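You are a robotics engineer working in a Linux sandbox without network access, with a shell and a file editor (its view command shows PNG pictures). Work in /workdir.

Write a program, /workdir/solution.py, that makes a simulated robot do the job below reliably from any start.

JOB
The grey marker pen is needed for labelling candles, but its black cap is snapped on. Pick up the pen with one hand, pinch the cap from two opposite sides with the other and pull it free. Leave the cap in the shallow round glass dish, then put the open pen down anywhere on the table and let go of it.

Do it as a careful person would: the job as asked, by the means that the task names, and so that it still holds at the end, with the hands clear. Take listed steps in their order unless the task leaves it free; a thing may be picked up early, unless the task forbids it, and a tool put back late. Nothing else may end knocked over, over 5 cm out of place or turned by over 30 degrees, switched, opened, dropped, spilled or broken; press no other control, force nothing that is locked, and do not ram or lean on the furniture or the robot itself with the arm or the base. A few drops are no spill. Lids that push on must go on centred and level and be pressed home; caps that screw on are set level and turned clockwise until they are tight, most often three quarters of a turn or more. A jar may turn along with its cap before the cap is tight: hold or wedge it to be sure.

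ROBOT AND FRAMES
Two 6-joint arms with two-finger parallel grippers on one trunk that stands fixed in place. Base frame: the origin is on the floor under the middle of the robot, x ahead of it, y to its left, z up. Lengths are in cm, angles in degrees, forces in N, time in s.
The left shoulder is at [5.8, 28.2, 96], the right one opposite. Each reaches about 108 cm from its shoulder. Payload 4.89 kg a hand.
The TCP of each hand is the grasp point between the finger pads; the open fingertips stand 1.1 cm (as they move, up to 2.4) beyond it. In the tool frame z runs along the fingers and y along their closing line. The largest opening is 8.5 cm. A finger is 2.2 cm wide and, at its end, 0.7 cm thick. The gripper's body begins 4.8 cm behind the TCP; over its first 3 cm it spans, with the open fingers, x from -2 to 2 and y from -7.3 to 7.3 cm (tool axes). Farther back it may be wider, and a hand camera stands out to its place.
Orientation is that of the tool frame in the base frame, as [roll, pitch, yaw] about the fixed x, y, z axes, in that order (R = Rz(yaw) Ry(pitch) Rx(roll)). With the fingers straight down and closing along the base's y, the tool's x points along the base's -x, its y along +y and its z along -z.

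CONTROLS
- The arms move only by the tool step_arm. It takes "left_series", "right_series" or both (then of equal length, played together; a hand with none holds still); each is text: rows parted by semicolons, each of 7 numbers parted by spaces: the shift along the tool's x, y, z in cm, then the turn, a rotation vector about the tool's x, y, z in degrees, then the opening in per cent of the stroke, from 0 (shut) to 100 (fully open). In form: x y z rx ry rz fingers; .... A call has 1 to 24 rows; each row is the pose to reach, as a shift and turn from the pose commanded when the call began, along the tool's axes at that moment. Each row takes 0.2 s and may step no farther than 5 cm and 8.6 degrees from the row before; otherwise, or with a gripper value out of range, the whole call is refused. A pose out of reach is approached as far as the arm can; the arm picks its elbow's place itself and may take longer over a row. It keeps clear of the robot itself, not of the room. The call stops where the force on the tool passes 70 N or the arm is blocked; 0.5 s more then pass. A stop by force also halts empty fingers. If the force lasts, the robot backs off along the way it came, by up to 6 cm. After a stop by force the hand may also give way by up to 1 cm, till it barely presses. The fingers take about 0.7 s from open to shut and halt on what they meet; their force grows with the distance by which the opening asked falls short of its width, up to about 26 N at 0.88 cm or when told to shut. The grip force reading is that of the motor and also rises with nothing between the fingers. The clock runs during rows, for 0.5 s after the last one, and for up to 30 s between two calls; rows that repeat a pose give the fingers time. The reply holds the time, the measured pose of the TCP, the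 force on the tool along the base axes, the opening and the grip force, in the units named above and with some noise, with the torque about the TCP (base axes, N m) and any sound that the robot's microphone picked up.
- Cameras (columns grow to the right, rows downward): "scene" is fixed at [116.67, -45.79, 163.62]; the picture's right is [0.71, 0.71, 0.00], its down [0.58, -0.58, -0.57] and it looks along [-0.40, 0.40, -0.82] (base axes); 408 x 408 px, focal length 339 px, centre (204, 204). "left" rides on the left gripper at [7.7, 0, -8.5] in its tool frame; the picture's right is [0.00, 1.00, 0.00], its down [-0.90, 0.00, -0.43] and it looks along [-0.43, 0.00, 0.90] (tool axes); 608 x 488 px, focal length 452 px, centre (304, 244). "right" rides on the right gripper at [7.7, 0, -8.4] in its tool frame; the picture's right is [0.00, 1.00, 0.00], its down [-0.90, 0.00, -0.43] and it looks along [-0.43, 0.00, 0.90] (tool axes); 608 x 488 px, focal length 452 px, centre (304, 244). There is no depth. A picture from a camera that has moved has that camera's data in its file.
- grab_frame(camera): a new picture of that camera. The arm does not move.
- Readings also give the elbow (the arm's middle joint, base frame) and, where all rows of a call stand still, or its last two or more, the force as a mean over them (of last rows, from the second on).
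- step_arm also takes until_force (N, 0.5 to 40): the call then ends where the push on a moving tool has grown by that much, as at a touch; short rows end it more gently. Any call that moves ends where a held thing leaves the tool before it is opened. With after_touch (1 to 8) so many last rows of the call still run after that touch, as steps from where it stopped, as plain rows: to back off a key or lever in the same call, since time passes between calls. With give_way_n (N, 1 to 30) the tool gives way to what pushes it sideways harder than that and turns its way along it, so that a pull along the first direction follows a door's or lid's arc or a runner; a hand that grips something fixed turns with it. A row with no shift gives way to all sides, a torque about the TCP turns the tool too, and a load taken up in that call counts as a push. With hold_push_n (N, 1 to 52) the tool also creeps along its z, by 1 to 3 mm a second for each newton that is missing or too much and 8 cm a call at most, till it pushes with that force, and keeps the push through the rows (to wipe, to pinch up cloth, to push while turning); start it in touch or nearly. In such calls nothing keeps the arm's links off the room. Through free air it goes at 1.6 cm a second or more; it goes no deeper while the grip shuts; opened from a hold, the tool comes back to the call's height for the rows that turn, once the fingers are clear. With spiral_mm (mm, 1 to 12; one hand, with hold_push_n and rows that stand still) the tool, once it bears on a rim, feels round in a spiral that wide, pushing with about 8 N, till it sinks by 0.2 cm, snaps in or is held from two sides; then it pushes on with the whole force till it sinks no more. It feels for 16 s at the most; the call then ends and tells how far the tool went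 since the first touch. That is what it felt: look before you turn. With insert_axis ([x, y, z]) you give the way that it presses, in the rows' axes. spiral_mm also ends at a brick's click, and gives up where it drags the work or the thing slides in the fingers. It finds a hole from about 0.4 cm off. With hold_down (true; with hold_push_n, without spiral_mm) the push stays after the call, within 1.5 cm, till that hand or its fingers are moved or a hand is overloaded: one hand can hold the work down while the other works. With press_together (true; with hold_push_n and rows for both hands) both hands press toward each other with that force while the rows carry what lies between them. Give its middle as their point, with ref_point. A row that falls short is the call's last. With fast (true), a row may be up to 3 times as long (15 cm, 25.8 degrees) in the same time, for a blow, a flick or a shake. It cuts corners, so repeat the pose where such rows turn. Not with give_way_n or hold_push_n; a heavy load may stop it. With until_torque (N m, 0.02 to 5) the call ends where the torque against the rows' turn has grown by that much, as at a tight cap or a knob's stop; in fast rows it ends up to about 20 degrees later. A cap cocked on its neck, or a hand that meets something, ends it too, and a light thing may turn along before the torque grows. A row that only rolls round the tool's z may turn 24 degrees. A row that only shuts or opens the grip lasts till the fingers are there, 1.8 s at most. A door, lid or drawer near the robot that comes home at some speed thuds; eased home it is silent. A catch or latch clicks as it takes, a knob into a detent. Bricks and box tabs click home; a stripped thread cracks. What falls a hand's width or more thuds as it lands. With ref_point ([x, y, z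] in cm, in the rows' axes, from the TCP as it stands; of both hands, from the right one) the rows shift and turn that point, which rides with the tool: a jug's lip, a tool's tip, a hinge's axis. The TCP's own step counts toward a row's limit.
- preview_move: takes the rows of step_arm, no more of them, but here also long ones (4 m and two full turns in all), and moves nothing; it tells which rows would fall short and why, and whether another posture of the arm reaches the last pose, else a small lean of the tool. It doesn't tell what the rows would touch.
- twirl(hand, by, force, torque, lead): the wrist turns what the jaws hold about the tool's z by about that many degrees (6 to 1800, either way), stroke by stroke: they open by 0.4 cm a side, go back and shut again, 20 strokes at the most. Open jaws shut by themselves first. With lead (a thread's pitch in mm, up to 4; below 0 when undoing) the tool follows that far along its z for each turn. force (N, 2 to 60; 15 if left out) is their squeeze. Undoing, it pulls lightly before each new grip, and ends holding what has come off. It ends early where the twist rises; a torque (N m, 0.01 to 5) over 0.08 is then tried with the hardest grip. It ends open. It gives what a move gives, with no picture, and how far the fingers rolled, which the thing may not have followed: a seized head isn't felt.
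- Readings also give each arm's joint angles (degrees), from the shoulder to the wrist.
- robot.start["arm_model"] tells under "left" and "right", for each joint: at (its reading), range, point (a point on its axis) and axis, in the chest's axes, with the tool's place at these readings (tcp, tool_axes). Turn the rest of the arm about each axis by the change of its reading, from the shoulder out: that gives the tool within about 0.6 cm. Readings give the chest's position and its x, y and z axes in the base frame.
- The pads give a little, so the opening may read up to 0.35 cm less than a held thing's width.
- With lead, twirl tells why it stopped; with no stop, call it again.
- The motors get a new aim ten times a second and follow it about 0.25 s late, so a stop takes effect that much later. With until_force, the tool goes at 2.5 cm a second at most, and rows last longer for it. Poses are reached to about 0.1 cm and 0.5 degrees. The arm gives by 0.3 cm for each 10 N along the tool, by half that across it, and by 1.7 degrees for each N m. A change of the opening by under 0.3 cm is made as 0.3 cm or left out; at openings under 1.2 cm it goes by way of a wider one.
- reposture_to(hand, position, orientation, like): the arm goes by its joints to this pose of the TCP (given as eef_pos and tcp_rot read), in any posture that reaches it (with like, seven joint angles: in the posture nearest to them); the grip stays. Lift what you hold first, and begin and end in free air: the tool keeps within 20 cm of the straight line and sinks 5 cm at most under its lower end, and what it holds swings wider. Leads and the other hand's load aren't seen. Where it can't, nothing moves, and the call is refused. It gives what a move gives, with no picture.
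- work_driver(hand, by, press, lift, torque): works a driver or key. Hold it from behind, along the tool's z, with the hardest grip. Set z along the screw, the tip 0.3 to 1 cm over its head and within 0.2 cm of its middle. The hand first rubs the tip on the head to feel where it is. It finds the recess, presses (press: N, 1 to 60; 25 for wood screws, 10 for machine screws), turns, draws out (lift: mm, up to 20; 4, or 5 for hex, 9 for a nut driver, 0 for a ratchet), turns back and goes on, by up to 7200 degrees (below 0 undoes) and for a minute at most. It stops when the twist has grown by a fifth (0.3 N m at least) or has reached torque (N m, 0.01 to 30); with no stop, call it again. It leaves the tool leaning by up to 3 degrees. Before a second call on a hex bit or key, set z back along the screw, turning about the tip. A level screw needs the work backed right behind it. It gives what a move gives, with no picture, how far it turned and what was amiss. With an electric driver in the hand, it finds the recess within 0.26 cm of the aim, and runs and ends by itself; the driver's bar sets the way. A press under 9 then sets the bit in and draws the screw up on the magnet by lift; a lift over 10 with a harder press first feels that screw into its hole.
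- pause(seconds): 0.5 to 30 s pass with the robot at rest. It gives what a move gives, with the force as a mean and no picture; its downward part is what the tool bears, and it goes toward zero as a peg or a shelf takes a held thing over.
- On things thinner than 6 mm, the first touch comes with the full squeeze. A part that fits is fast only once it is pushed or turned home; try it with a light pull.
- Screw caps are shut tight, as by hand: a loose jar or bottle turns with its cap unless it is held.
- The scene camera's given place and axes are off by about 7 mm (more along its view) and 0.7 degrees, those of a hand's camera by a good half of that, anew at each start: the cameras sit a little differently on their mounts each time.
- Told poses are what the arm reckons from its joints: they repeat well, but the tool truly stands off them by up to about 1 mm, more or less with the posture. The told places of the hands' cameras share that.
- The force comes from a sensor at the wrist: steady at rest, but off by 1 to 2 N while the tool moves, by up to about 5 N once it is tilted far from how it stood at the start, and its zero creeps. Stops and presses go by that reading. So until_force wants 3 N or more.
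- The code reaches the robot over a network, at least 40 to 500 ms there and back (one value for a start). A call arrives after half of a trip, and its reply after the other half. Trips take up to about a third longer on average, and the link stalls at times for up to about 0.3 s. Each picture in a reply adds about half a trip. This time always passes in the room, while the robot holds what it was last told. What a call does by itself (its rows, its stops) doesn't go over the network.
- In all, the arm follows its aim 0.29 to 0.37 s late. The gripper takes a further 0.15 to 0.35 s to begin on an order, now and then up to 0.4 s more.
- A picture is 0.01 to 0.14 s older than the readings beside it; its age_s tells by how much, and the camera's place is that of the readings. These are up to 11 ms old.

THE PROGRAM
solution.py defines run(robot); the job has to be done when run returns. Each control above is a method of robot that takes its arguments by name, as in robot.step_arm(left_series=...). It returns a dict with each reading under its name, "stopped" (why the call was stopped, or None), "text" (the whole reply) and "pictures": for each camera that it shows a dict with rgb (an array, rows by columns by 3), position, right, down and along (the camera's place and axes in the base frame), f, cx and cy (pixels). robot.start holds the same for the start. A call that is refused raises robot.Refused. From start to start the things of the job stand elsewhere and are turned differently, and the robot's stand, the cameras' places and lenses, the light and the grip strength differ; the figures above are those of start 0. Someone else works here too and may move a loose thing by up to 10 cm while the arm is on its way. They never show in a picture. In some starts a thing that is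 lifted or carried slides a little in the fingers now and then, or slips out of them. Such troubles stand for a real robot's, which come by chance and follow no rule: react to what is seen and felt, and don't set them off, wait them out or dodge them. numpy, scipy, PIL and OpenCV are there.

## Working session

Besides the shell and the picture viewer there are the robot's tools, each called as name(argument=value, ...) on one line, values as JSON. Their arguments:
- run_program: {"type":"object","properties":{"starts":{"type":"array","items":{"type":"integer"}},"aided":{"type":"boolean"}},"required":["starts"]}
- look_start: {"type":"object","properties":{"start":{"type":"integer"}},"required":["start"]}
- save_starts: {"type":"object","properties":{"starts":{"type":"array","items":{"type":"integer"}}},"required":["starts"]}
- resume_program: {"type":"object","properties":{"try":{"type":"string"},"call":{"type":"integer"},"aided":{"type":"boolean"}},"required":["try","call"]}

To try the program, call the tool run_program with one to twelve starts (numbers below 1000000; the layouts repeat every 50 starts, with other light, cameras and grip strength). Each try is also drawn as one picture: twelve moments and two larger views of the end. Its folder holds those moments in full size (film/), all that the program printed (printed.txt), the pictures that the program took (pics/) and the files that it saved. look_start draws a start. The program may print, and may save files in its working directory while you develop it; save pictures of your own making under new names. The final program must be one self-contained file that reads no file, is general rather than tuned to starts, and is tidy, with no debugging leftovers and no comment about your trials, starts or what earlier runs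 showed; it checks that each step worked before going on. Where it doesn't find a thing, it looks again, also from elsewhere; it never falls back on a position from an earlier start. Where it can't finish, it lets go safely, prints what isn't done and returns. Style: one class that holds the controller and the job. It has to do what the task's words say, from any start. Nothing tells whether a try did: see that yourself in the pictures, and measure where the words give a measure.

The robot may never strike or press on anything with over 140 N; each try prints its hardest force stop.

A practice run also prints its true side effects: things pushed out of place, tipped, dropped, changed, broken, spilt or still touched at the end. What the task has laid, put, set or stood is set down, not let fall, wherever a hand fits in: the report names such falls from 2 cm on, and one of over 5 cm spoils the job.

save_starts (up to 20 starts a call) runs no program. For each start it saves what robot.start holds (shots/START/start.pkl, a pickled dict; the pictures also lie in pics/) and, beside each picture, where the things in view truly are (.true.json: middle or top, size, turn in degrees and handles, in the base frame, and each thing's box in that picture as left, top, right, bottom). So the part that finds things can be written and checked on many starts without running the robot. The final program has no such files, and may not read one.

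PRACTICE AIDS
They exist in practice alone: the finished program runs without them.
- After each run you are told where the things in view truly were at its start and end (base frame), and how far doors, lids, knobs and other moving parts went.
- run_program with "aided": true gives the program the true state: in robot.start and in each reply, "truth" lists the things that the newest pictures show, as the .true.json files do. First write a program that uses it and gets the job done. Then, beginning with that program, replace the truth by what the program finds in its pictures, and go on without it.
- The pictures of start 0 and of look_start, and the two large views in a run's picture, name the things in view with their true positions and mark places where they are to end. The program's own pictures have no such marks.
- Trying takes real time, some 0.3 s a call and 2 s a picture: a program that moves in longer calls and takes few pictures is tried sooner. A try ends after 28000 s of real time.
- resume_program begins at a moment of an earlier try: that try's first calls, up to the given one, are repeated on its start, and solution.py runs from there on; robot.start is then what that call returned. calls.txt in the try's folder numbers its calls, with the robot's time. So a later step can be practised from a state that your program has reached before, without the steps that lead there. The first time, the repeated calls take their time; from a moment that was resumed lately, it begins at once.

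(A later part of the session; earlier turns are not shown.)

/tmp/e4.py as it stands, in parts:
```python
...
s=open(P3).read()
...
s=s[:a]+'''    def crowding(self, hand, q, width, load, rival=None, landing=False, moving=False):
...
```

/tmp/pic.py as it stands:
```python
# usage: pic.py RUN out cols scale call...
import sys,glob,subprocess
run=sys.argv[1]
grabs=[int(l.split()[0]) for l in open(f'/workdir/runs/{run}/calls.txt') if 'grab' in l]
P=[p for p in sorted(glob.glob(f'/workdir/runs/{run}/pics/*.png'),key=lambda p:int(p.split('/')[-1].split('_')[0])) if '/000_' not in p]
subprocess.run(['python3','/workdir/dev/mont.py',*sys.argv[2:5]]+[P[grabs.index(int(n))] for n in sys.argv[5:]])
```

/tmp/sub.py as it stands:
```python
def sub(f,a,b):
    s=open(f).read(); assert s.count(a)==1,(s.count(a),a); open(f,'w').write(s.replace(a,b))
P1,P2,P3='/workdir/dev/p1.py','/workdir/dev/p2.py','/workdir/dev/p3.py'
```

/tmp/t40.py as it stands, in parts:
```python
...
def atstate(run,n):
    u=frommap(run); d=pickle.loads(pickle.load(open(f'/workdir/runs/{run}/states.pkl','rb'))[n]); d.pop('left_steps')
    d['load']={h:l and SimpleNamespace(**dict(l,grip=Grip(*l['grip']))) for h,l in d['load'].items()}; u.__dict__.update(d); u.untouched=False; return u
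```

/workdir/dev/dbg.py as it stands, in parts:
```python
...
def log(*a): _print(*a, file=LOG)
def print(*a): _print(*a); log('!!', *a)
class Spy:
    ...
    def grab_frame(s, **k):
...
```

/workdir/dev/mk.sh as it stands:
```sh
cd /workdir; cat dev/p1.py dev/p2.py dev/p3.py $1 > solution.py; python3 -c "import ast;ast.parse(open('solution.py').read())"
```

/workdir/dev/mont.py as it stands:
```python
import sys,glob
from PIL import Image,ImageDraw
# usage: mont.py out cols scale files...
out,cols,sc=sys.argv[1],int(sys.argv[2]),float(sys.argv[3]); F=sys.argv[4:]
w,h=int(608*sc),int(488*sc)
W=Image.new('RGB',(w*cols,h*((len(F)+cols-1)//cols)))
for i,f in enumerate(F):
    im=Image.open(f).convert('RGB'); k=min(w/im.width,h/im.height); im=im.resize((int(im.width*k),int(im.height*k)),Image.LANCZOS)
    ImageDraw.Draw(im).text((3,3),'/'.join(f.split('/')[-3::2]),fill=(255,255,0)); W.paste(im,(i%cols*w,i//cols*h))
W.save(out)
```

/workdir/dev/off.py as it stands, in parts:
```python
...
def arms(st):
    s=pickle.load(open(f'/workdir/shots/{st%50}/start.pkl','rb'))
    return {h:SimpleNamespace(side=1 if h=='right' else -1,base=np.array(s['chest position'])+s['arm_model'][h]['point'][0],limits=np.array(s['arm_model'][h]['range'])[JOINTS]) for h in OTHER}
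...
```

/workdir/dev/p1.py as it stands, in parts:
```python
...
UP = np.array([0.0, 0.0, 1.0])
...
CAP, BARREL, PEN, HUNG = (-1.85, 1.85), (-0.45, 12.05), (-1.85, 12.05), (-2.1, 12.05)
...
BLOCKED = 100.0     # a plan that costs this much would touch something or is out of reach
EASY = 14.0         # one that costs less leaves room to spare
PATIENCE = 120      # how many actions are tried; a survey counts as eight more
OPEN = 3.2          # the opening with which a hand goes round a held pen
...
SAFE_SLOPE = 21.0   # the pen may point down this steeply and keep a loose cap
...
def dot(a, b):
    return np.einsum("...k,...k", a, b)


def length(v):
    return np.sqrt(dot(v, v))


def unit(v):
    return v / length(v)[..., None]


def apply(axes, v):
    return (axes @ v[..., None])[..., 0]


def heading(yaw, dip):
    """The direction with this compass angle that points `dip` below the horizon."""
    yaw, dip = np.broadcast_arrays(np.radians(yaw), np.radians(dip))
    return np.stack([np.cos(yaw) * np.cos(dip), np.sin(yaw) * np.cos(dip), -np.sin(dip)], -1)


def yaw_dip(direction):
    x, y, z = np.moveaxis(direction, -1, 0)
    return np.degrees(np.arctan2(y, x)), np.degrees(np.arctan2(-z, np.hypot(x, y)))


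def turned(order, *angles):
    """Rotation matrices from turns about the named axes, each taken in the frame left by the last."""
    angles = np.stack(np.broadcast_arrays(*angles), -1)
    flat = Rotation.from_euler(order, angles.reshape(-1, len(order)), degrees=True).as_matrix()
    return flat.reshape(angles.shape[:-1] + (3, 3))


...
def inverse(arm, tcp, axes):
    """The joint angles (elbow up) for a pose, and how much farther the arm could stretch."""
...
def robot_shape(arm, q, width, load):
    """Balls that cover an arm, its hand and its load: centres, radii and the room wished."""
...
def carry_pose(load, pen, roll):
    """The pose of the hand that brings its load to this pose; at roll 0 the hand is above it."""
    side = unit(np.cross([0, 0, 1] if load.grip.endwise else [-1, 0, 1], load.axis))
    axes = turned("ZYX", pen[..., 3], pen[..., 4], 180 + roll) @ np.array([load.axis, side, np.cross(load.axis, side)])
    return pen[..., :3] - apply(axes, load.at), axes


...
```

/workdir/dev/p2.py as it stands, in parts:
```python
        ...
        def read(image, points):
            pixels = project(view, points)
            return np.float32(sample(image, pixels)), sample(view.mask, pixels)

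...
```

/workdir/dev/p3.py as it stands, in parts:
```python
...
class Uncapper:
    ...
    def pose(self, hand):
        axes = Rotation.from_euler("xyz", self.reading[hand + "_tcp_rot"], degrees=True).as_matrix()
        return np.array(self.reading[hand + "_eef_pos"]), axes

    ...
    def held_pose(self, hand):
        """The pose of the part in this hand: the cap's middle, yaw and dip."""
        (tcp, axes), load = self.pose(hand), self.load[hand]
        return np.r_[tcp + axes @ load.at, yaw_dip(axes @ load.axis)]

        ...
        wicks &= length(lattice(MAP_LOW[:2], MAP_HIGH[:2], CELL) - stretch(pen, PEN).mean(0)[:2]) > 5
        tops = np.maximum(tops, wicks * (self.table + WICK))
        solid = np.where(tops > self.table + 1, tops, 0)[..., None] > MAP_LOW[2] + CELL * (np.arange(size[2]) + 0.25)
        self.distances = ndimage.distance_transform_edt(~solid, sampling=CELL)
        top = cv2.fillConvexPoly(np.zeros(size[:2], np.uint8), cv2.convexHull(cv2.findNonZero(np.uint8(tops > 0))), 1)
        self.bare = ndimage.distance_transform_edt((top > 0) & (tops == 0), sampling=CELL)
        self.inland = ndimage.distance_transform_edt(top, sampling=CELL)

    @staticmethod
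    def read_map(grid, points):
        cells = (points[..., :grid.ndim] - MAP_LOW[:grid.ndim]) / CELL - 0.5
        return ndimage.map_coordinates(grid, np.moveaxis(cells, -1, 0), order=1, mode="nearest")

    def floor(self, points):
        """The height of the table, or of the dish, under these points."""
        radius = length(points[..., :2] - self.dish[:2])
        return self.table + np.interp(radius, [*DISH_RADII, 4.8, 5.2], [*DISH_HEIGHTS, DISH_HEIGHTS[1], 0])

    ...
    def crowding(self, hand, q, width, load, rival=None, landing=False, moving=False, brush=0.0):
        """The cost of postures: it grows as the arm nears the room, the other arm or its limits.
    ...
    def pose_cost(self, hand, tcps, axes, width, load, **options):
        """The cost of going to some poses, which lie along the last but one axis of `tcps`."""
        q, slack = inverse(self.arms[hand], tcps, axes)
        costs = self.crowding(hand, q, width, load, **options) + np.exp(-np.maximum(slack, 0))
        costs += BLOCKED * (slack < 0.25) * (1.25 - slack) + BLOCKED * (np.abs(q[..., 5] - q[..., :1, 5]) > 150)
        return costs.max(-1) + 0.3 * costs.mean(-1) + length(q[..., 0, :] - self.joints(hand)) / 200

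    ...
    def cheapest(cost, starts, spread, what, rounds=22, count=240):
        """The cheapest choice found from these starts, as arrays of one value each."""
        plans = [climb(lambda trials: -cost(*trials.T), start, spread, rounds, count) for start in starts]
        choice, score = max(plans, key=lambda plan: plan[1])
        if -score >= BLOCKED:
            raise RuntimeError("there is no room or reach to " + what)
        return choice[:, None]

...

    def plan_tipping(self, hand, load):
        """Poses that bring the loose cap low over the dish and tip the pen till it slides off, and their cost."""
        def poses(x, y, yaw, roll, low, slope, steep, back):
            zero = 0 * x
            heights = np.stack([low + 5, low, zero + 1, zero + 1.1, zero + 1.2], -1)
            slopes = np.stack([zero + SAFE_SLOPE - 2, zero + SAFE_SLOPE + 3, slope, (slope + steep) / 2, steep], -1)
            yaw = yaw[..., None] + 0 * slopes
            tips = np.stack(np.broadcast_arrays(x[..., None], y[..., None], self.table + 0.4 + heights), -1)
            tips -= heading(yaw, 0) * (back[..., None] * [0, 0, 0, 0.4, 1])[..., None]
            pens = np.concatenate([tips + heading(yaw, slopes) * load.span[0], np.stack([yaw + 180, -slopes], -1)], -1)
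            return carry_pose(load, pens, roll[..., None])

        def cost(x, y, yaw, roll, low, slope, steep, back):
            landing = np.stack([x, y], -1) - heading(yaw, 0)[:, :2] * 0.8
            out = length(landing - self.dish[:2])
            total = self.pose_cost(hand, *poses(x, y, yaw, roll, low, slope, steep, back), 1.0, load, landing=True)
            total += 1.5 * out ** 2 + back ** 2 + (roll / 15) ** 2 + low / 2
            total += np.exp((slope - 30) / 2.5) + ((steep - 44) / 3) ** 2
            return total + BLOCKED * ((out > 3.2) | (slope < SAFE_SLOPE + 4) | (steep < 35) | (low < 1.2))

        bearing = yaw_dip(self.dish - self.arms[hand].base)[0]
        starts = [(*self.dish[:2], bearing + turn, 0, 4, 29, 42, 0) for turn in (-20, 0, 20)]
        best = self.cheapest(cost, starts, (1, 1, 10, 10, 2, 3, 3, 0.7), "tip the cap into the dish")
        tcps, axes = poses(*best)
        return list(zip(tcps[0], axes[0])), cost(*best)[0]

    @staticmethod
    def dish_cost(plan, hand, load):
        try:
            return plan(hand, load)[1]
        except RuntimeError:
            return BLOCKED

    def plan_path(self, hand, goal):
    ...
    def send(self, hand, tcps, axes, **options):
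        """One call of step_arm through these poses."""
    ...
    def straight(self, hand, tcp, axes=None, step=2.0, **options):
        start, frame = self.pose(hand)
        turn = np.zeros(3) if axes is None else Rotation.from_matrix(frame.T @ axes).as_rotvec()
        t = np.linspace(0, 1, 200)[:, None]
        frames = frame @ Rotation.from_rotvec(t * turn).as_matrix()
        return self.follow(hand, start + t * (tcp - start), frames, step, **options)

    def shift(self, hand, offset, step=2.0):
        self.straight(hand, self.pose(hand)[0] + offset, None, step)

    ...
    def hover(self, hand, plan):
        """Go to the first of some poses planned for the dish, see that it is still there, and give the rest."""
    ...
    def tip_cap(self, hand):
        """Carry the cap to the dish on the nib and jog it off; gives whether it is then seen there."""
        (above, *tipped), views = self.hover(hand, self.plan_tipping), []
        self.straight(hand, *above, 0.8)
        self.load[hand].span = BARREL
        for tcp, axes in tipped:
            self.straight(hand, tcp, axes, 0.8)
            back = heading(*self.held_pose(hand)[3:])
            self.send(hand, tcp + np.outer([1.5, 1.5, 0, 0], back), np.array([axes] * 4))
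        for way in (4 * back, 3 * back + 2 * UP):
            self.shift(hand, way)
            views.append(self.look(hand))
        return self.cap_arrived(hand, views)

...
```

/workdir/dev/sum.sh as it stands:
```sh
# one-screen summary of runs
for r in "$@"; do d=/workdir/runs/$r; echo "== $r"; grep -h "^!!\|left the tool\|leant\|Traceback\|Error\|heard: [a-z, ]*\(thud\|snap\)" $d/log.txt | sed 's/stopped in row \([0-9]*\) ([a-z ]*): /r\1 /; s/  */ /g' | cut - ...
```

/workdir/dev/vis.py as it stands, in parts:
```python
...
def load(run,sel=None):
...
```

```bash
cd /workdir; cat runs/054_start59/log.txt | cut -c1-200; sed -n '/^\[156/,/^\[169/p' runs/053_start59/log.txt | cut -c1-200
```

```text
  plan tip the cap into the dish [118.68   0.4  -33.17   1.1    3.23  32.03  40.62   1.49] cost 16.0
      truth 158 marker pen [112.2   4.8  87.3] 64.0 109
      truth 158 glass dish [119.   -0.2  76.7] -135.0 0
      truth 158 marker cap [117.2   1.4  85. ] 80.0 120
   stays 1 True 0.28
      truth 161 marker pen [112.8   4.3  82.4] 67.0 122
      truth 161 marker cap [117.6   1.   78.2] 90.0 140
!! pose1 ([117.6, 1.0, 78.2], 140) seat [117.1    1.37  79.03 146.57 -32.23] slid 0.97
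      truth 163 marker cap [116.6   0.9  77.4] 55.0 109
!! shake ([116.6, 0.9, 77.4], 109) seat [117.14   1.35  79.08 146.67 -32.13] slid 0.73
!! shake ([116.6, 0.9, 77.4], 109) seat [117.12   1.35  79.08 146.67 -32.23] slid 0.74
      truth 167 marker pen [109.7   6.3  84.8] 67.0 122
!! jerk ([116.6, 0.9, 77.4], 109) seat [113.99   3.43  81.51 146.57 -32.13] slid 5.21
!! end calls 168 t 325 cpu 4
[156 t=306] tip_cap left
  plan tip the cap into the dish [118.67   0.4  -33.23   1.14   3.23  32.02  40.61   1.49] cost 16.0
      truth 158 marker pen [112.2   4.7  87.3] 63.0 109
      truth 158 marker cap [117.1   1.4  85. ] 80.0 120
   stays 1 True 0.28
      truth 167 marker pen [109.7   6.3  85.6] 70.0 131
      truth 167 marker cap [117.    1.3  77.4] 66.0 107
      truth 169 marker pen [107.8   7.6  89.5] 70.0 131
   find_part [117.     1.16  76.79 -24.61  -0.01] 0.69  | cap al 0.06 ac 0.62 yaw -1 dip 17
   stays 2 True 0.53
[169 t=331] lay left
```

```bash
cd /workdir; cat /tmp/t40.py | head -40; for r in 053_start56 053_start59 053_start51 053_start52 053_start53 053_start57; do echo $r; grep -h "plan tip\|truth.*glass" runs/$r/log.txt | tail -2; grep -h "tip_cap" runs/$r/log.txt;  grep -h "truth.*marker cap" runs/$r/log.txt | tail -1; done
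```

```text
exec(open('dev/sim.py').read())
def atstate(run,n):
    u=frommap(run); d=pickle.loads(pickle.load(open(f'/workdir/runs/{run}/states.pkl','rb'))[n]); d.pop('left_steps')
    d['load']={h:l and SimpleNamespace(**dict(l,grip=Grip(*l['grip']))) for h,l in d['load'].items()}; u.__dict__.update(d); u.untouched=False; return u
053_start56
  plan tip the cap into the dish [119.14  -2.2    8.36  10.46   5.44  33.85  40.84   1.36] cost 29.8
  plan tip the cap into the dish [118.89  -0.66  11.73  -5.37   6.28  32.91  40.64   1.47] cost 34.0
[161 t=319] tip_cap right
      truth 174 marker cap [117.9  -2.1  77.4] 98.0 108
053_start59
  plan tip the cap into the dish [118.72   0.24  14.27  -8.22   6.67  33.45  40.81   1.39] cost 21.3
  plan tip the cap into the dish [118.67   0.4  -33.23   1.14   3.23  32.02  40.61   1.49] cost 16.0
[156 t=306] tip_cap left
      truth 167 marker cap [117.    1.3  77.4] 66.0 107
053_start51
  plan tip the cap into the dish [118.28  -1.18   9.98  10.67   5.22  34.22  41.84   0.94] cost 19.9
  plan tip the cap into the dish [117.75  -0.5  -37.85   2.86   3.1   32.28  40.75   1.43] cost 15.7
[156 t=311] tip_cap left
      truth 168 marker cap [116.    0.8  77.5] 57.0 109
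053_start52
  plan tip the cap into the dish [106.23  -3.57  -1.53 -24.43   3.43  30.96  44.13   0.02] cost 16.0
  plan tip the cap into the dish [106.17  -2.6  -48.07   7.34   2.67  31.4   44.07   0.03] cost 12.7
[156 t=296] tip_cap left
      truth 167 marker cap [105.2  -1.8  77. ] 47.0 90
053_start53
  plan tip the cap into the dish [117.27 -21.    19.66   2.17   3.96  29.12  43.97   0.06] cost 6.8
  plan tip the cap into the dish [117.27 -21.01  19.03   2.32   3.78  28.91  43.96   0.06] cost 6.3
[428 t=1165] tip_cap right
      truth 440 marker cap [115.6 -21.9  76.9] 111.0 90
053_start57
  plan tip the cap into the dish [110.92  -1.14   9.32  17.35   5.44  34.06  44.11   0.01] cost 18.7
  plan tip the cap into the dish [110.44  -0.94 -47.64   4.75   2.81  28.61  44.04   0.01] cost 7.2
[156 t=278] tip_cap left
      truth 167 marker cap [109.1   0.5  77. ] 43.0 90
```

```bash
cd /workdir; cat > /tmp/t50.py <<'E'
exec(open('/tmp/t40.py').read())
for run,n in (('053_start59',156),('053_start56',161),('053_start51',156)):
    u=atstate(run,n); h=u.bringer
    P,c=u.plan_tipping(h,u.load[h]); print(run,h,'dish',u.dish,'cost',c)
    for tcp,axes in P:
        q,sl=inverse(u.arms[h],tcp,axes)
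        cen,rad,w=robot_shape(u.arms[h],q,1.0,u.load[h]); gap=u.read_map(u.distances,cen)-rad
        print('  ',tcp.round(1),'q',q.round(0),'slack %.2f'%sl,'crowd %.1f'%u.crowding(h,q,1.0,u.load[h],landing=True),'gap %.1f'%gap.min(),gap.argmin(),cen[gap.argmin()].round(1))
E
python3 /tmp/t50.py
```

```text
053_start59 left dish [119.1   -0.33  77.19] cost 16.153195097069304
   [106.8   7.6  89.3] q [   7.   88.   20.  182.   68. -166.] slack 1.26 crowd 0.5 gap 3.7 0 [107.9   5.7  88.4]
   [107.2   7.3  85.5] q [   7.   90.   17.  176.   69. -168.] slack 0.87 crowd 3.1 gap 0.7 7 [104.5   6.6  87. ]
   [107.9   6.9  85.1] q [   8.   91.   11.  164.   71. -170.] slack 0.40 crowd 2.8 gap 0.6 7 [105.4   6.   86.8]
   [108.    6.8  86.2] q [   8.   89.   11.  156.   72. -172.] slack 0.38 crowd 1.1 gap 1.5 6 [107.1   5.7  86.9]
   [107.9   6.9  87.3] q [   8.   87.    9.  148.   73. -173.] slack 0.25 crowd 1.0 gap 2.3 6 [107.1   5.8  88. ]
053_start56 right dish [120.46  -2.25  77.31] cost 29.406344921360944
   [105.2  -4.3  91.4] q [ 15.  85.  23. 183.  95. 171.] slack 1.67 crowd 1.6 gap 1.2 28 [95.2 -6.5 90.8]
   [105.6  -4.2  87.6] q [ 15.  87.  20. 178.  95. 172.] slack 1.28 crowd 8.4 gap 0.3 22 [96.3 -5.8 91. ]
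   [106.8  -4.1  85.5] q [ 14.  91.   9. 160.  94. 173.] slack 0.25 crowd 8.8 gap 0.4 21 [100.1   0.4  87.7]
   [106.7  -4.1  86.4] q [ 14.  89.   9. 155.  94. 173.] slack 0.25 crowd 4.6 gap 0.6 28 [97.1 -6.2 89. ]
   [106.4  -4.1  87.2] q [ 14.  87.  10. 150.  94. 173.] slack 0.31 crowd 3.1 gap 1.0 28 [97.  -6.3 90.5]
053_start51 left dish [117.96  -1.18  77.13] cost 16.12670216404678
   [106.4   7.8  89.2] q [   5.   87.   21.  181.   62. -164.] slack 1.34 crowd 0.5 gap 3.3 0 [107.3   5.9  88.4]
   [106.8   7.5  85.4] q [   6.   90.   18.  175.   64. -167.] slack 1.00 crowd 3.3 gap 0.6 6 [105.7   6.6  86.1]
   [107.5   7.   85.1] q [   6.   89.   14.  164.   66. -170.] slack 0.62 crowd 3.1 gap 0.5 6 [106.5   6.1  85.9]
   [107.6   6.9  86.3] q [   7.   87.   13.  156.   67. -172.] slack 0.52 crowd 1.3 gap 1.3 6 [106.7   5.9  87. ]
   [107.6   6.9  87.4] q [   7.   87.    9.  146.   69. -173.] slack 0.25 crowd 1.4 gap 2.0 1 [107.6   5.7  86.5]
```

```bash
cd /workdir; cat > dev/x2.py <<'E'
RESUME[:]=['053_start59',156]
def tr(s,tag):
    r=s.robot.grab_frame(camera=H); T={t['name']:t for t in r['truth']}; c=T.get('marker cap'); p=s.held_pose(H); ax=heading(*p[3:])
    log('!!',tag,c and (c['centre'],c['yaw'],c['tilt']),'seat',p,'slid',c and round(dot(p[:3]-c['centre'],ax),2),'out',c and length(np.array(c['centre'])[:2]-s.dish[:2]))
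def rows(s,way,**k):
    tcp,axes=s.pose(H); back=heading(*s.held_pose(H)[3:])
    s.send(H,tcp+np.outer(way,back),np.array([axes]*len(way)),**k)
H='left'; UPS=0.5
def act(s):
    P=s.hover(H,s.plan_tipping)
    s.straight(H,*P[0],.8)
    back=heading(*s.held_pose(H)[3:]); side=unit(np.cross(UP,back))*-1
    s.straight(H,P[0][0]+1.5*side,P[0][1],.8)
    s.straight(H,P[1][0]+UPS*UP+1.5*side,P[1][1],.8); tr(s,'pose1')
    s.load[H].span=BARREL
    back=heading(*s.held_pose(H)[3:])
    s.shift(H,-1.2*side+.2*back,.4); tr(s,'side1')
    s.shift(H,-1.2*side+.3*back,.4); tr(s,'side2')
    s.shift(H,-1.2*side+.5*back,.4); tr(s,'side3')
    rows(s,[1.5,1.5]); tr(s,'back')
    rows(s,[3,3]); tr(s,'back')
ACT[0]=act
E
sh dev/mk.sh "dev/dbg.py dev/x2.py"
```

```text
(no output)
```

resume_program(try="053_start59", call=156, aided=true)

```text
start 59: the program ran to its end; ended at 332 s after 17 calls; force stops 0; side effects: marker is still touched; picture: runs/055_start59/film.png
truly, at the start (base frame, cm): marker pen middle [102.0, 2.2, 85.0], turned 0.0 degrees; glass dish middle [119.0, -0.2, 76.7], turned -135.0 degrees
truly, at the end (base frame, cm): marker pen middle [107.8, 5.0, 85.2], turned 68.0 degrees; glass dish middle [119.0, -0.2, 76.7], turned -135.0 degrees; candle middle [102.0, 3.0, 80.3], turned -90.0 degrees; small clear jar middle [113.2, 16.2, 80.3], turned -90.0 degrees; marker cap middle [117.5, 0.9, 76.9], turned 107.0 degrees; white candle jar middle [121.4, 13.5, 81.1], turned -90.0 degrees; wooden pot middle [111.1, 28.4, 79.0], turned -90.0 degrees; wick holder middle [110.6, -14.7, 86.5], turned -78.0 degrees; tall steel jug middle [95.7, -13.6, 82.1], turned -29.0 degrees; wick middle [110.5, -14.5, 84.5], turned -90.0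 degrees; grey candle jar middle [110.5, -14.5, 81.1], turned -90.0 degrees; laminated recipe card middle [128.6, -11.5, 83.8], turned -90.0 degrees; card stand middle [128.5, -11.7, 77.7], turned -90.0 degrees; card stand middle [107.0, -29.8, 77.7], turned -34.0 degrees; bar spoon middle [97.1, -48.9, 88.8], turned -116.0 degrees; round scale tare key middle [86.4, -27.7, 77.8], slid to -0.0 (shut 0.0, open 0.1)
truly, parts that move: round scale power key slides from 0 (shut) to 1 (open) mm: -0 at the start, -0 to -0 on the way, -0 at the end; round scale tare key slides from 0 (shut) to 1 (open) mm: -0 at the start, -0 to -0 on the way, -0 at the end
end calls 173 t 332 cpu 4
```

```bash
cd /workdir; grep "^!!" runs/055_start59/log.txt | cut -c1-200
```

```text
!! pose1 ([118.3, 2.2, 78.2], 90.0, 140) seat [117.93   2.7   79.   147.19 -31.93] slid 0.92 out 2.651639176070113
!! side1 ([118.0, 1.6, 78.1], 87.0, 137) seat [117.3    1.75  79.06 147.19 -31.93] slid 1.08 out 2.2205642538536425
!! side2 ([117.8, 1.1, 77.9], 86.0, 129) seat [116.42   0.91  79.27 147.19 -31.93] slid 1.62 out 1.9326977096925466
!! side3 ([117.5, 0.9, 76.9], 107.0, 90) seat [115.39   0.12  79.5  147.19 -31.93] slid 2.52 out 2.0190634356969044
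!! back ([117.5, 0.9, 76.9], 107.0, 90) seat [114.26   0.78  80.27 147.19 -31.93] slid 4.04 out 2.0190634356969044
!! back ([117.5, 0.9, 76.9], 107.0, 90) seat [112.14   2.2   81.92 147.19 -31.93] slid 7.08 out 2.0190634356969044
!! end calls 173 t 332 cpu 4
```

```bash
cd /workdir; cat /tmp/sub.py; cp dev/p3.py dev/p3_053.py; cat > /tmp/e.py <<'E'
exec(open('/tmp/sub.py').read())
s=open(P3).read()
a=s.index('    def plan_tipping'); b=s.index('    @staticmethod\n    def dish_cost')
s=s[:a]+'''    def plan_tipping(self, hand, load):
        """Poses that bring the loose cap low over the dish and tip the pen till it slides off, and their cost.

        Once the cap's end is on the glass, the nib swings aside: that lays the cap across the dish, off its rim.
        """
        def poses(x, y, yaw, roll, low, slope, steep, back, swing):
            def column(*values):
                return np.stack(np.broadcast_arrays(*values), -1)

            heights = column(low + 5, low, 1.5, 2.1, 1.1, 1.2)
            slopes = column(SAFE_SLOPE - 2, SAFE_SLOPE + 3, slope, slope, (slope + steep) / 2, steep)
            backs, sides = column(0, 0, 0, 0.85, 0.4 * back, back), column(swing, swing, swing, -1.4 * swing, 0, 0)
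            tips = column(x[:, None], y[:, None], self.table + 0.4 + heights)
            tips += apply(turned("Z", yaw)[:, None], column(-backs, sides, 0))
            yaws = yaw[:, None] + 3.5 * sides
            pens = np.concatenate([tips + heading(yaws, slopes) * load.span[0], column(yaws + 180, -slopes)], -1)
            return carry_pose(load, pens, roll[:, None])

        def cost(x, y, yaw, roll, low, slope, steep, back, swing):
            out = length(np.stack([x, y], -1) - 0.8 * heading(yaw, 0)[:, :2] - self.dish[:2])
            tcps, axes = poses(x, y, yaw, roll, low, slope, steep, back, swing)
            total = self.pose_cost(hand, tcps, axes, 1.0, load, landing=True)
            total += 1.5 * out ** 2 + back ** 2 + (roll / 15) ** 2 + low / 2 + ((np.abs(swing) - 1.5) / 0.5) ** 2
            total += np.exp((slope - 31) / 2.5) + ((steep - 44) / 3) ** 2
            return total + BLOCKED * ((out > 3.2) | (slope < SAFE_SLOPE + 4) | (steep < 35) | (low < 1.2))

        bearing = yaw_dip(self.dish - self.arms[hand].base)[0]
        starts = [(*self.dish[:2], bearing + turn, 0, 4, 29, 42, 0, swing) for turn in (-12, 12) for swing in (-1.5, 1.5)]
        best = self.cheapest(cost, starts, (1, 1, 10, 10, 2, 3, 3, 0.7, 0.3), "tip the cap into the dish")
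        tcps, axes = poses(*best)
        return list(zip(tcps[0], axes[0])), cost(*best)[0]

'''+s[b:]
open(P3,'w').write(s)
sub(P3,'''        (above, *tipped), views = self.hover(hand, self.plan_tipping), []
        self.straight(hand, *above, 0.8)
        self.load[hand].span = BARREL
        for tcp, axes in tipped:
''','''        (above, tipped, swung, *steeper), views = self.hover(hand, self.plan_tipping), []
        self.straight(hand, *above, 0.8)
        self.load[hand].span = BARREL
        self.straight(hand, *tipped, 0.8)
        self.straight(hand, *swung, 0.4)
        for tcp, axes in steeper:
''')
E
python3 /tmp/e.py; sh dev/mk.sh; python3 /tmp/t50.py; cat >> /tmp/t50.py <<'E'
E
sed 's/for run,n in .*/for run,n in (("053_start52",156),("053_start57",156),("053_start53",428)):/' /tmp/t50.py > /tmp/t51.py; python3 /tmp/t51.py
```

```text
def sub(f,a,b):
    s=open(f).read(); assert s.count(a)==1,(s.count(a),a); open(f,'w').write(s.replace(a,b))
P1,P2,P3='/workdir/dev/p1.py','/workdir/dev/p2.py','/workdir/dev/p3.py'
053_start59 left dish [119.1   -0.33  77.19] cost 13.99381188301001
   [106.7   7.4  90.2] q [  8.  86.  23. 184.  73. 173.] slack 1.57 crowd 1.0 gap 4.2 0 [108.    5.9  89. ]
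   [107.1   7.2  86.4] q [  8.  89.  19. 178.  74. 172.] slack 1.15 crowd 2.7 gap 0.7 7 [104.2   6.2  87.1]
   [108.1   6.7  85.8] q [  9.  90.  12. 163.  75. 170.] slack 0.47 crowd 2.4 gap 0.6 7 [105.2   5.8  86.9]
   [107.    6.4  86.4] q [  6.  88.  15. 161.  62. 162.] slack 0.70 crowd 2.1 gap 0.8 6 [105.7   5.6  86.6]
   [107.9   6.5  86.3] q [  8.  89.  10. 155.  71. 165.] slack 0.30 crowd 1.4 gap 1.0 6 [106.7   5.5  86.6]
   [107.7   6.5  87.3] q [  8.  87.   9. 148.  72. 164.] slack 0.25 crowd 0.6 gap 1.7 6 [106.6   5.5  87.6]
053_start56 right dish [120.46  -2.25  77.31] cost 28.79460624759787
   [105.2  -3.9  91.8] q [ 14.  84.  24. 183.  92. 168.] slack 1.78 crowd 1.3 gap 1.2 28 [95.4 -6.8 91.3]
   [105.6  -3.9  88. ] q [ 14.  86.  21. 178.  92. 168.] slack 1.38 crowd 7.5 gap 0.2 28 [95.8 -6.7 88.4]
   [106.8  -3.6  86. ] q [ 14.  90.  10. 160.  91. 169.] slack 0.29 crowd 7.0 gap 0.4 21 [99.8  0.4 88. ]
   [106.1  -4.3  86.6] q [ 16.  88.  13. 161. 100. 174.] slack 0.51 crowd 6.3 gap 0.7 21 [99.7  0.7 88.6]
   [106.6  -3.9  86.3] q [ 15.  89.   9. 156.  95. 171.] slack 0.25 crowd 4.4 gap 0.8 28 [97.  -6.1 88.9]
   [106.1  -4.   87. ] q [ 15.  85.  14. 154.  95. 171.] slack 0.61 crowd 3.1 gap 0.9 33 [116.3  -2.6  78.6]
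053_start51 left dish [117.96  -1.18  77.13] cost 13.193033076025246
   [106.3   7.7  90.1] q [  6.  85.  24. 183.  67. 173.] slack 1.73 crowd 1.1 gap 3.9 0 [107.5   6.1  88.9]
   [106.8   7.5  86.3] q [  7.  88.  21. 178.  68. 171.] slack 1.36 crowd 2.8 gap 0.8 7 [103.8   6.8  87.1]
   [107.6   7.   85.8] q [  7.  88.  16. 164.  70. 169.] slack 0.75 crowd 2.6 gap 0.6 6 [106.5   6.   86.1]
   [106.5   6.8  86.4] q [  5.  87.  15. 159.  57. 160.] slack 0.71 crowd 2.6 gap 0.6 1 [106.4   5.8  85.3]
   [107.5   6.7  86.4] q [  7.  88.  12. 154.  66. 163.] slack 0.42 crowd 1.6 gap 0.7 6 [106.3   5.8  86.7]
   [107.4   6.7  87.4] q [  7.  87.   9. 146.  67. 162.] slack 0.25 crowd 0.6 gap 1.6 6 [106.2   5.8  87.7]
053_start52 left dish [106.16  -3.2   77.09] cost 11.54260343976447
   [96.8  8.1 89.1] q [  4.  71.  57. 200.  54. 173.] slack 9.73 crowd 0.9 gap 2.0 49 [78.9 37.5 84.2]
   [97.1  7.8 85.4] q [  4.  73.  56. 195.  56. 169.] slack 9.50 crowd 4.2 gap 0.6 7 [94.1  7.6 86.3]
   [97.8  7.2 85.4] q [  5.  70.  56. 184.  58. 166.] slack 9.39 crowd 4.2 gap 0.5 32 [107.3  -1.2  78. ]
   [96.7  7.3 86. ] q [  3.  70.  54. 176.  46. 155.] slack 8.97 crowd 4.2 gap 0.4 49 [80.2 38.7 87.5]
   [98.2  6.4 86.4] q [  5.  68.  52. 170.  57. 158.] slack 8.33 crowd 2.9 gap 0.4 32 [106.3  -2.2  77.6]
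   [98.9  5.6 87.9] q [  7.  67.  48. 158.  60. 156.] slack 6.91 crowd 1.6 gap 0.5 32 [106.3  -2.2  77.8]
053_start57 left dish [110.09  -1.1   77.11] cost 6.417994498615612
   [101.2   9.5  88.7] q [  2.  78.  42. 191.  50. 168.] slack 5.36 crowd 0.7 gap 1.3 49 [83.5 39.7 84.1]
   [101.6   9.2  85. ] q [  3.  79.  41. 186.  52. 164.] slack 5.21 crowd 2.6 gap 0.9 6 [100.2   8.5  85.1]
   [101.9   8.8  84.8] q [  3.  78.  41. 179.  54. 161.] slack 5.27 crowd 2.6 gap 0.7 6 [100.6   8.1  85.1]
   [100.9   9.   85.4] q [  1.  78.  39. 170.  42. 151.] slack 4.71 crowd 2.6 gap 1.1 0 [101.1   7.3  84. ]
   [102.4   7.9  86.2] q [  4.  75.  38. 162.  53. 152.] slack 4.34 crowd 1.7 gap 1.2 49 [85.2 37.5 90.4]
   [103.3   7.   87.8] q [  5.  75.  30. 147.  58. 149.] slack 2.77 crowd 0.7 gap 1.9 6 [101.9   6.3  88.2]
053_start53 right dish [116.86 -21.1   77.3 ] cost 6.182961782236431
   [104.2 -26.2  90. ] q [ -3.  72.  53. 200.  73. 172.] slack 8.73 crowd 0.9 gap 2.4 49 [ 80.1 -46.1  85.2]
   [104.6 -26.1  86.2] q [ -3.  74.  52. 195.  74. 171.] slack 8.29 crowd 1.9 gap 1.6 49 [ 80.4 -45.8  83.7]
   [105.1 -26.   84.7] q [ -2.  74.  51. 190.  74. 170.] slack 7.91 crowd 1.9 gap 1.4 32 [117.4 -22.5  78.1]
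   [104.2 -25.6  85.3] q [ -5.  73.  52. 187.  61. 163.] slack 8.17 crowd 1.9 gap 0.9 49 [ 80.5 -49.1  85. ]
   [105.9 -25.4  86. ] q [ -3.  71.  48. 175.  71. 164.] slack 7.01 crowd 1.9 gap 0.8 32 [117.  -21.2  77.7]
   [107.1 -25.   87.7] q [ -2.  71.  41. 160.  73. 163.] slack 5.16 crowd 1.7 gap 0.8 32 [117.  -21.2  77.9]
```

```bash
cd /workdir; cat > dev/x2.py <<'E'
RESUME[:]=['053_start59',156]
def act(s):
    log('!!',s.tip_cap(s.bringer))
ACT[0]=act
E
sh dev/mk.sh "dev/dbg.py dev/x2.py"
```

```text
(no output)
```

resume_program(try="053_start59", call=156, aided=true)

```text
start 59: the program ran to its end; ended at 334 s after 14 calls; force stops 0; side effects: marker is still touched; picture: runs/056_start59/film.png
truly, at the start (base frame, cm): marker pen middle [102.0, 2.2, 85.0], turned 0.0 degrees; glass dish middle [119.0, -0.2, 76.7], turned -135.0 degrees
truly, at the end (base frame, cm): marker pen middle [107.7, 6.5, 89.5], turned 71.0 degrees; glass dish middle [119.0, -0.2, 76.7], turned -135.0 degrees; candle middle [102.0, 3.0, 80.3], turned -90.0 degrees; small clear jar middle [113.2, 16.2, 80.3], turned -90.0 degrees; white candle jar middle [121.4, 13.5, 81.1], turned -90.0 degrees; marker cap middle [117.5, 0.4, 76.9], turned 108.0 degrees; wooden pot middle [111.1, 28.4, 79.0], turned -90.0 degrees; wick holder middle [110.6, -14.7, 86.5], turned -78.0 degrees; tall steel jug middle [95.7, -13.6, 82.1], turned -29.0 degrees; wick middle [110.5, -14.5, 84.5], turned -90.0 degrees; grey candle jar middle [110.5, -14.5, 81.1], turned -90.0 degrees; laminated recipe card middle [128.6, -11.5, 83.8], turned -90.0 degrees; black box lid middle [135.6, 17.6, 79.6], turned -88.0 degrees; card stand middle [128.5, -11.7, 77.7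], turned -90.0 degrees; bar spoon middle [97.1, -48.9, 88.8], turned -116.0 degrees; card stand middle [107.0, -29.8, 77.7], turned -34.0 degrees
truly, parts that move: round scale power key slides from 0 (shut) to 1 (open) mm: -0 at the start, -0 to -0 on the way, -0 at the end
end calls 170 t 333 cpu 5
```

```bash
cd /workdir; cat runs/056_start59/log.txt | cut -c1-200
```

```text
[156 t=0] tip_cap left
  plan tip the cap into the dish [118.83   0.   -30.05  -2.24   3.98  32.29  40.7    1.44   1.49] cost 13.4
      truth 158 marker pen [112.6   4.6  88.1] 71.0 109
      truth 158 glass dish [119.   -0.2  76.7] -135.0 0
      truth 158 marker cap [118.    2.1  85.8] 87.0 120
   stays 1 True 0.28
      truth 167 marker pen [109.6   5.4  85.6] 71.0 131
      truth 167 marker cap [117.5   0.4  76.9] 108.0 90
      truth 169 marker pen [107.7   6.5  89.5] 71.0 131
   find_part [ 117.7     0.36   76.79 -164.08   -0.01] 0.91  | cap al -0.18 ac 0.14 yaw 178 dip -0
   stays 2 True 0.49
!! True
!! end calls 170 t 333 cpu 5
```

```bash
cd /workdir; sed -i 's/^PATIENCE = 120/PATIENCE = 60 /' dev/p1.py; sh dev/mk.sh dev/dbg.py; sed -i 's/^PATIENCE = 60 /PATIENCE = 120/' dev/p1.py; grep -n "^PATIENCE" solution.py dev/p1.py
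```

```text
solution.py:61:PATIENCE = 60       # how many actions are tried; a survey counts as eight more
dev/p1.py:61:PATIENCE = 120      # how many actions are tried; a survey counts as eight more
```

run_program(starts=[106,101,100,136,140,145], aided=true)

```text
start 106: the program ran to its end; ended at 419 s after 203 calls; force stops 0; side effects: none; picture: runs/057_start106/film.png
truly, at the start (base frame, cm): marker pen middle [102.0, 2.2, 85.0], turned 0.0 degrees; glass dish middle [120.5, -2.2, 76.7], turned 165.0 degrees; round scale power key middle [86.2, -36.2, 77.8], slid to -0.0 (shut 0.0, open 0.1); round scale tare key middle [86.4, -27.7, 77.8], slid to -0.0 (shut 0.0, open 0.1); bar spoon middle [97.1, -48.9, 88.8], turned -116.0 degrees; round scale middle [92.7, -32.1, 76.9], turned -92.0 degrees; shallow plastic cup middle [86.8, -57.1, 77.1], turned -90.0 degrees; small steel jug middle [96.1, -54.2, 81.1], turned 67.0 degrees; tall steel jug middle [95.7, -13.6, 82.1], turned -29.0 degrees
truly, at the end (base frame, cm): marker pen middle [84.1, -0.3, 76.5], turned 0.0 degrees; glass dish middle [120.5, -2.2, 76.7], turned 165.0 degrees; bar spoon middle [97.1, -48.9, 88.8], turned -116.0 degrees; shallow plastic cup middle [86.8, -57.1, 77.1], turned -90.0 degrees; round scale power key middle [86.2, -36.2, 77.8], slid to -0.0 (shut 0.0, open 0.1)
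truly, parts that move: round scale power key slides from 0 (shut) to 1 (open) mm: -0 at the start, -0 to -0 on the way, -0 at the end; round scale tare key slides from 0 (shut) to 1 (open) mm: -0 at the start, -0 to -0 on the way, -0 at the end; thermometer trigger slides from 0 (shut) to 5 (open) mm: -0 at the start, -0 to -0 on the way, -0 at the end
end calls 203 t 419 cpu 94

start 101: the program ran to its end; ended at 432 s after 209 calls; force stops 0; side effects: none; picture: runs/057_start101/film.png
truly, at the start (base frame, cm): marker pen middle [102.0, 2.2, 85.0], turned 0.0 degrees; glass dish middle [117.8, -1.2, 76.7], turned 0.0 degrees; round scale power key middle [86.2, -36.2, 77.8], slid to -0.0 (shut 0.0, open 0.1); round scale tare key middle [86.4, -27.7, 77.8], slid to -0.0 (shut 0.0, open 0.1); round scale middle [92.7, -32.1, 76.9], turned -92.0 degrees; shallow plastic cup middle [86.8, -57.1, 77.1], turned -90.0 degrees; tall steel jug middle [95.7, -13.6, 82.1], turned -29.0 degrees; small steel jug middle [96.1, -54.2, 81.1], turned 67.0 degrees
truly, at the end (base frame, cm): marker pen middle [84.9, -1.2, 76.5], turned 0.0 degrees; glass dish middle [117.8, -1.2, 76.7], turned 0.0 degrees; shallow plastic cup middle [86.8, -57.1, 77.1], turned -90.0 degrees; round scale power key middle [86.2, -36.2, 77.8], slid to -0.0 (shut 0.0, open 0.1)
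truly, parts that move: round scale power key slides from 0 (shut) to 1 (open) mm: -0 at the start, -0 to -0 on the way, -0 at the end; round scale tare key slides from 0 (shut) to 1 (open) mm: -0 at the start, -0 to -0 on the way, -0 at the end
end calls 209 t 432 cpu 100

start 100: the program ran to its end; ended at 421 s after 199 calls; force stops 0; side effects: none; picture: runs/057_start100/film.png
truly, at the start (base frame, cm): marker pen middle [97.0, 7.2, 85.0], turned 0.0 degrees; glass dish middle [117.0, -17.2, 76.7], turned -83.0 degrees; round scale power key middle [81.2, -31.2, 77.8], slid to -0.0 (shut 0.0, open 0.1); round scale tare key middle [81.4, -22.7, 77.8], slid to -0.0 (shut 0.0, open 0.1); bar spoon middle [92.1, -43.9, 88.8], turned -116.0 degrees; round scale middle [87.7, -27.1, 76.9], turned -92.0 degrees; shallow plastic cup middle [81.8, -52.1, 77.1], turned -90.0 degrees; small steel jug middle [91.1, -49.2, 81.1], turned 67.0 degrees; tall steel jug middle [90.7, -8.6, 82.1], turned -29.0 degrees; card stand middle [102.0, -24.8, 77.7], turned -34.0 degrees; marker cap middle [96.9, 13.0, 85.0], turned 0.0 degrees; glass beaker middle [103.6, -40.4, 79.6], turned -80.0 degrees; thermometer trigger middle [107.5, -31.7, 77.9], slid to -0.0 (shut 0.0, open 0.5); white candle jar middle [104.1, -49.4, 81.1], turned -90.0 degrees; wick holder middle [105.6, -9.7, 86.5], turned -78.0 degrees; infrared thermometer middle [107.4, -36.7, 77.9], turned -90.0 degrees
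truly, at the end (base frame, cm): marker pen middle [88.3, 24.3, 76.5], turned -36.0 degrees; glass dish middle [117.0, -17.2, 76.7], turned -83.0 degrees; bar spoon middle [92.1, -43.9, 88.8], turned -116.0 degrees; shallow plastic cup middle [81.8, -52.1, 77.1], turned -90.0 degrees; small steel jug middle [91.1, -49.2, 81.1], turned 67.0 degrees; round scale power key middle [81.2, -31.2, 77.8], slid to -0.0 (shut 0.0, open 0.1)
truly, parts that move: round scale power key slides from 0 (shut) to 1 (open) mm: -0 at the start, -0 to -0 on the way, -0 at the end; round scale tare key slides from 0 (shut) to 1 (open) mm: -0 at the start, -0 to -0 on the way, -0 at the end; thermometer trigger slides from 0 (shut) to 5 (open) mm: -0 at the start, -0 to -0 on the way, -0 at the end
end calls 199 t 420 cpu 93

start 136: the program ran to its end; ended at 285 s after 156 calls; force stops 0; side effects: none; picture: runs/057_start136/film.png
truly, at the start (base frame, cm): marker pen middle [97.0, 2.2, 85.0], turned 0.0 degrees; glass dish middle [110.0, -24.9, 76.7], turned -90.0 degrees; round scale tare key middle [81.4, -27.7, 77.8], slid to -0.0 (shut 0.0, open 0.1); round scale power key middle [81.2, -36.2, 77.8], slid to -0.0 (shut 0.0, open 0.1); round scale middle [87.7, -32.1, 76.9], turned -92.0 degrees; tall steel jug middle [90.7, -13.6, 82.1], turned -29.0 degrees; bar spoon middle [92.1, -48.9, 88.8], turned -116.0 degrees; small steel jug middle [91.1, -54.2, 81.1], turned 67.0 degrees; marker cap middle [96.9, 8.0, 85.0], turned 0.0 degrees; card stand middle [102.0, -29.8, 77.7], turned -34.0 degrees; wick holder middle [105.6, -14.7, 86.5], turned -78.0 degrees
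truly, at the end (base frame, cm): marker pen middle [85.6, 21.9, 76.5], turned -4.0 degrees; glass dish middle [110.0, -24.9, 76.7], turned -90.0 degrees; bar spoon middle [92.1, -48.9, 88.8], turned -116.0 degrees; shallow plastic cup middle [81.8, -57.1, 77.1], turned -90.0 degrees; round scale power key middle [81.2, -36.2, 77.8], slid to -0.0 (shut 0.0, open 0.1); small steel jug middle [91.1, -54.2, 81.1], turned 67.0 degrees
truly, parts that move: round scale tare key slides from 0 (shut) to 1 (open) mm: -0 at the start, -0 to -0 on the way, -0 at the end; round scale power key slides from 0 (shut) to 1 (open) mm: -0 at the start, -0 to -0 on the way, -0 at the end; thermometer trigger slides from 0 (shut) to 5 (open) mm: -0 at the start, -0 to -0 on the way, -0 at the end
end calls 156 t 285 cpu 77

start 140: the program ran to its end; ended at 306 s after 155 calls; force stops 0; side effects: none; picture: runs/057_start140/film.png
truly, at the start (base frame, cm): marker pen middle [97.0, 2.2, 85.0], turned 0.0 degrees; glass dish middle [110.0, -24.9, 76.7], turned -90.0 degrees; round scale tare key middle [81.4, -27.7, 77.8], slid to -0.0 (shut 0.0, open 0.1); round scale power key middle [81.2, -36.2, 77.8], slid to -0.0 (shut 0.0, open 0.1); round scale middle [87.7, -32.1, 76.9], turned -92.0 degrees; tall steel jug middle [90.7, -13.6, 82.1], turned -29.0 degrees; bar spoon middle [92.1, -48.9, 88.8], turned -116.0 degrees
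truly, at the end (base frame, cm): marker pen middle [85.3, 22.5, 76.5], turned 0.0 degrees; glass dish middle [109.8, -25.1, 76.7], turned -96.0 degrees; bar spoon middle [92.1, -48.9, 88.8], turned -116.0 degrees; shallow plastic cup middle [81.8, -57.1, 77.1], turned -90.0 degrees; round scale power key middle [81.2, -36.2, 77.8], slid to -0.0 (shut 0.0, open 0.1); small steel jug middle [91.1, -54.2, 81.1], turned 67.0 degrees
truly, parts that move: round scale tare key slides from 0 (shut) to 1 (open) mm: -0 at the start, -0 to -0 on the way, -0 at the end; round scale power key slides from 0 (shut) to 1 (open) mm: -0 at the start, -0 to -0 on the way, -0 at the end; thermometer trigger slides from 0 (shut) to 5 (open) mm: -0 at the start, -0 to -0 on the way, -0 at the end
end calls 155 t 306 cpu 73

start 145: the program ran to its end; ended at 292 s after 157 calls; force stops 0; side effects: none; picture: runs/057_start145/film.png
truly, at the start (base frame, cm): marker pen middle [97.0, 2.2, 85.0], turned 0.0 degrees; glass dish middle [110.0, -24.9, 76.7], turned -90.0 degrees; round scale tare key middle [81.4, -27.7, 77.8], slid to -0.0 (shut 0.0, open 0.1); round scale power key middle [81.2, -36.2, 77.8], slid to -0.0 (shut 0.0, open 0.1); round scale middle [87.7, -32.1, 76.9], turned -92.0 degrees; tall steel jug middle [90.7, -13.6, 82.1], turned -29.0 degrees; marker cap middle [96.9, 8.0, 85.0], turned 0.0 degrees; bar spoon middle [92.1, -48.9, 88.8], turned -116.0 degrees
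truly, at the end (base frame, cm): marker pen middle [88.0, 20.9, 76.5], turned -32.0 degrees; glass dish middle [110.0, -24.9, 76.7], turned -90.0 degrees; bar spoon middle [92.1, -48.9, 88.8], turned -116.0 degrees; shallow plastic cup middle [81.8, -57.1, 77.1], turned -90.0 degrees; round scale power key middle [81.2, -36.2, 77.8], slid to -0.0 (shut 0.0, open 0.1); small steel jug middle [91.1, -54.2, 81.1], turned 67.0 degrees
truly, parts that move: round scale tare key slides from 0 (shut) to 1 (open) mm: -0 at the start, -0 to -0 on the way, -0 at the end; round scale power key slides from 0 (shut) to 1 (open) mm: -0 at the start, -0 to -0 on the way, -0 at the end; thermometer trigger slides from 0 (shut) to 5 (open) mm: -0 at the start, -0 to -0 on the way, -0 at the end
end calls 157 t 292 cpu 73
```

```bash
cd /workdir; sh dev/sum.sh $(cd runs; ls -d 057_*)
```

```text
== 057_start100
!! end calls 199 t 420 cpu 93
 truth 167 marker cap [115. -18.2 77.4] 27.0 104
== 057_start101
!! end calls 209 t 432 cpu 100
 truth 178 marker cap [116.4 -0.1 77. ] 87.0 90
== 057_start106
!! end calls 203 t 419 cpu 94
 truth 172 marker cap [118.2 -1.6 77.3] 116.0 104
== 057_start136
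!! end calls 156 t 285 cpu 77
 truth 137 marker cap [111. -24.4 76.9] -165.0 90
== 057_start140
!! end calls 155 t 306 cpu 73
 truth 136 marker cap [109. -24.9 76.9] 177.0 90
== 057_start145
!! end calls 157 t 292 cpu 73
 truth 137 marker cap [110.4 -24.8 76.9] -176.0 90
```

```bash
cd /workdir; for r in 100 106; do sed -n '/tip_cap/,/ lay /p' runs/057_start$r/log.txt | cut -c1-160; done; python3 /tmp/pic.py 057_start100 /tmp/m.png 2 1 167 169
```

```text
[154 t=310] tip_cap right
  plan tip the cap into the dish [115.77 -17.67  28.25   1.81   5.06  29.31  45.87   0.7   -1.35] cost 16.5
      truth 158 marker pen [109.3 -22.   89.1] -16.0 109
      truth 158 marker cap [114.7 -19.6  86.6] 8.0 121
   stays 1 True 0.27
      truth 167 marker pen [107.7 -22.   86.3] 7.0 136
      truth 167 marker cap [115.  -18.2  77.4] 27.0 104
      truth 169 marker pen [105.9 -23.   90.4] 7.0 136
   find_part [114.97 -18.16  76.83  27.45   0.  ] 0.78  | cap al -0.01 ac 0.58 yaw 90 dip 14
   stays 2 True 0.62
[169 t=346] lay right
[161 t=318] tip_cap left
  plan tip the cap into the dish [118.74  -1.02 -27.48  -3.13   4.32  33.59  40.62   1.54   1.56] cost 29.2
      truth 163 marker pen [112.4   3.3  88.3] 91.0 110
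      truth 163 marker cap [117.8   1.   86. ] 99.0 121
   stays 1 True 0.25
      truth 172 marker pen [109.2   4.   85.4] 118.0 131
      truth 172 marker cap [118.2  -1.6  77.3] 116.0 104
      truth 174 marker pen [107.2   5.1  89.4] 118.0 131
   find_part [118.44  -1.85  76.81  48.41   0.01] 0.86  | cap al -0.03 ac 0.60 yaw 22 dip 14
   stays 2 True 0.44
[174 t=343] lay left
```

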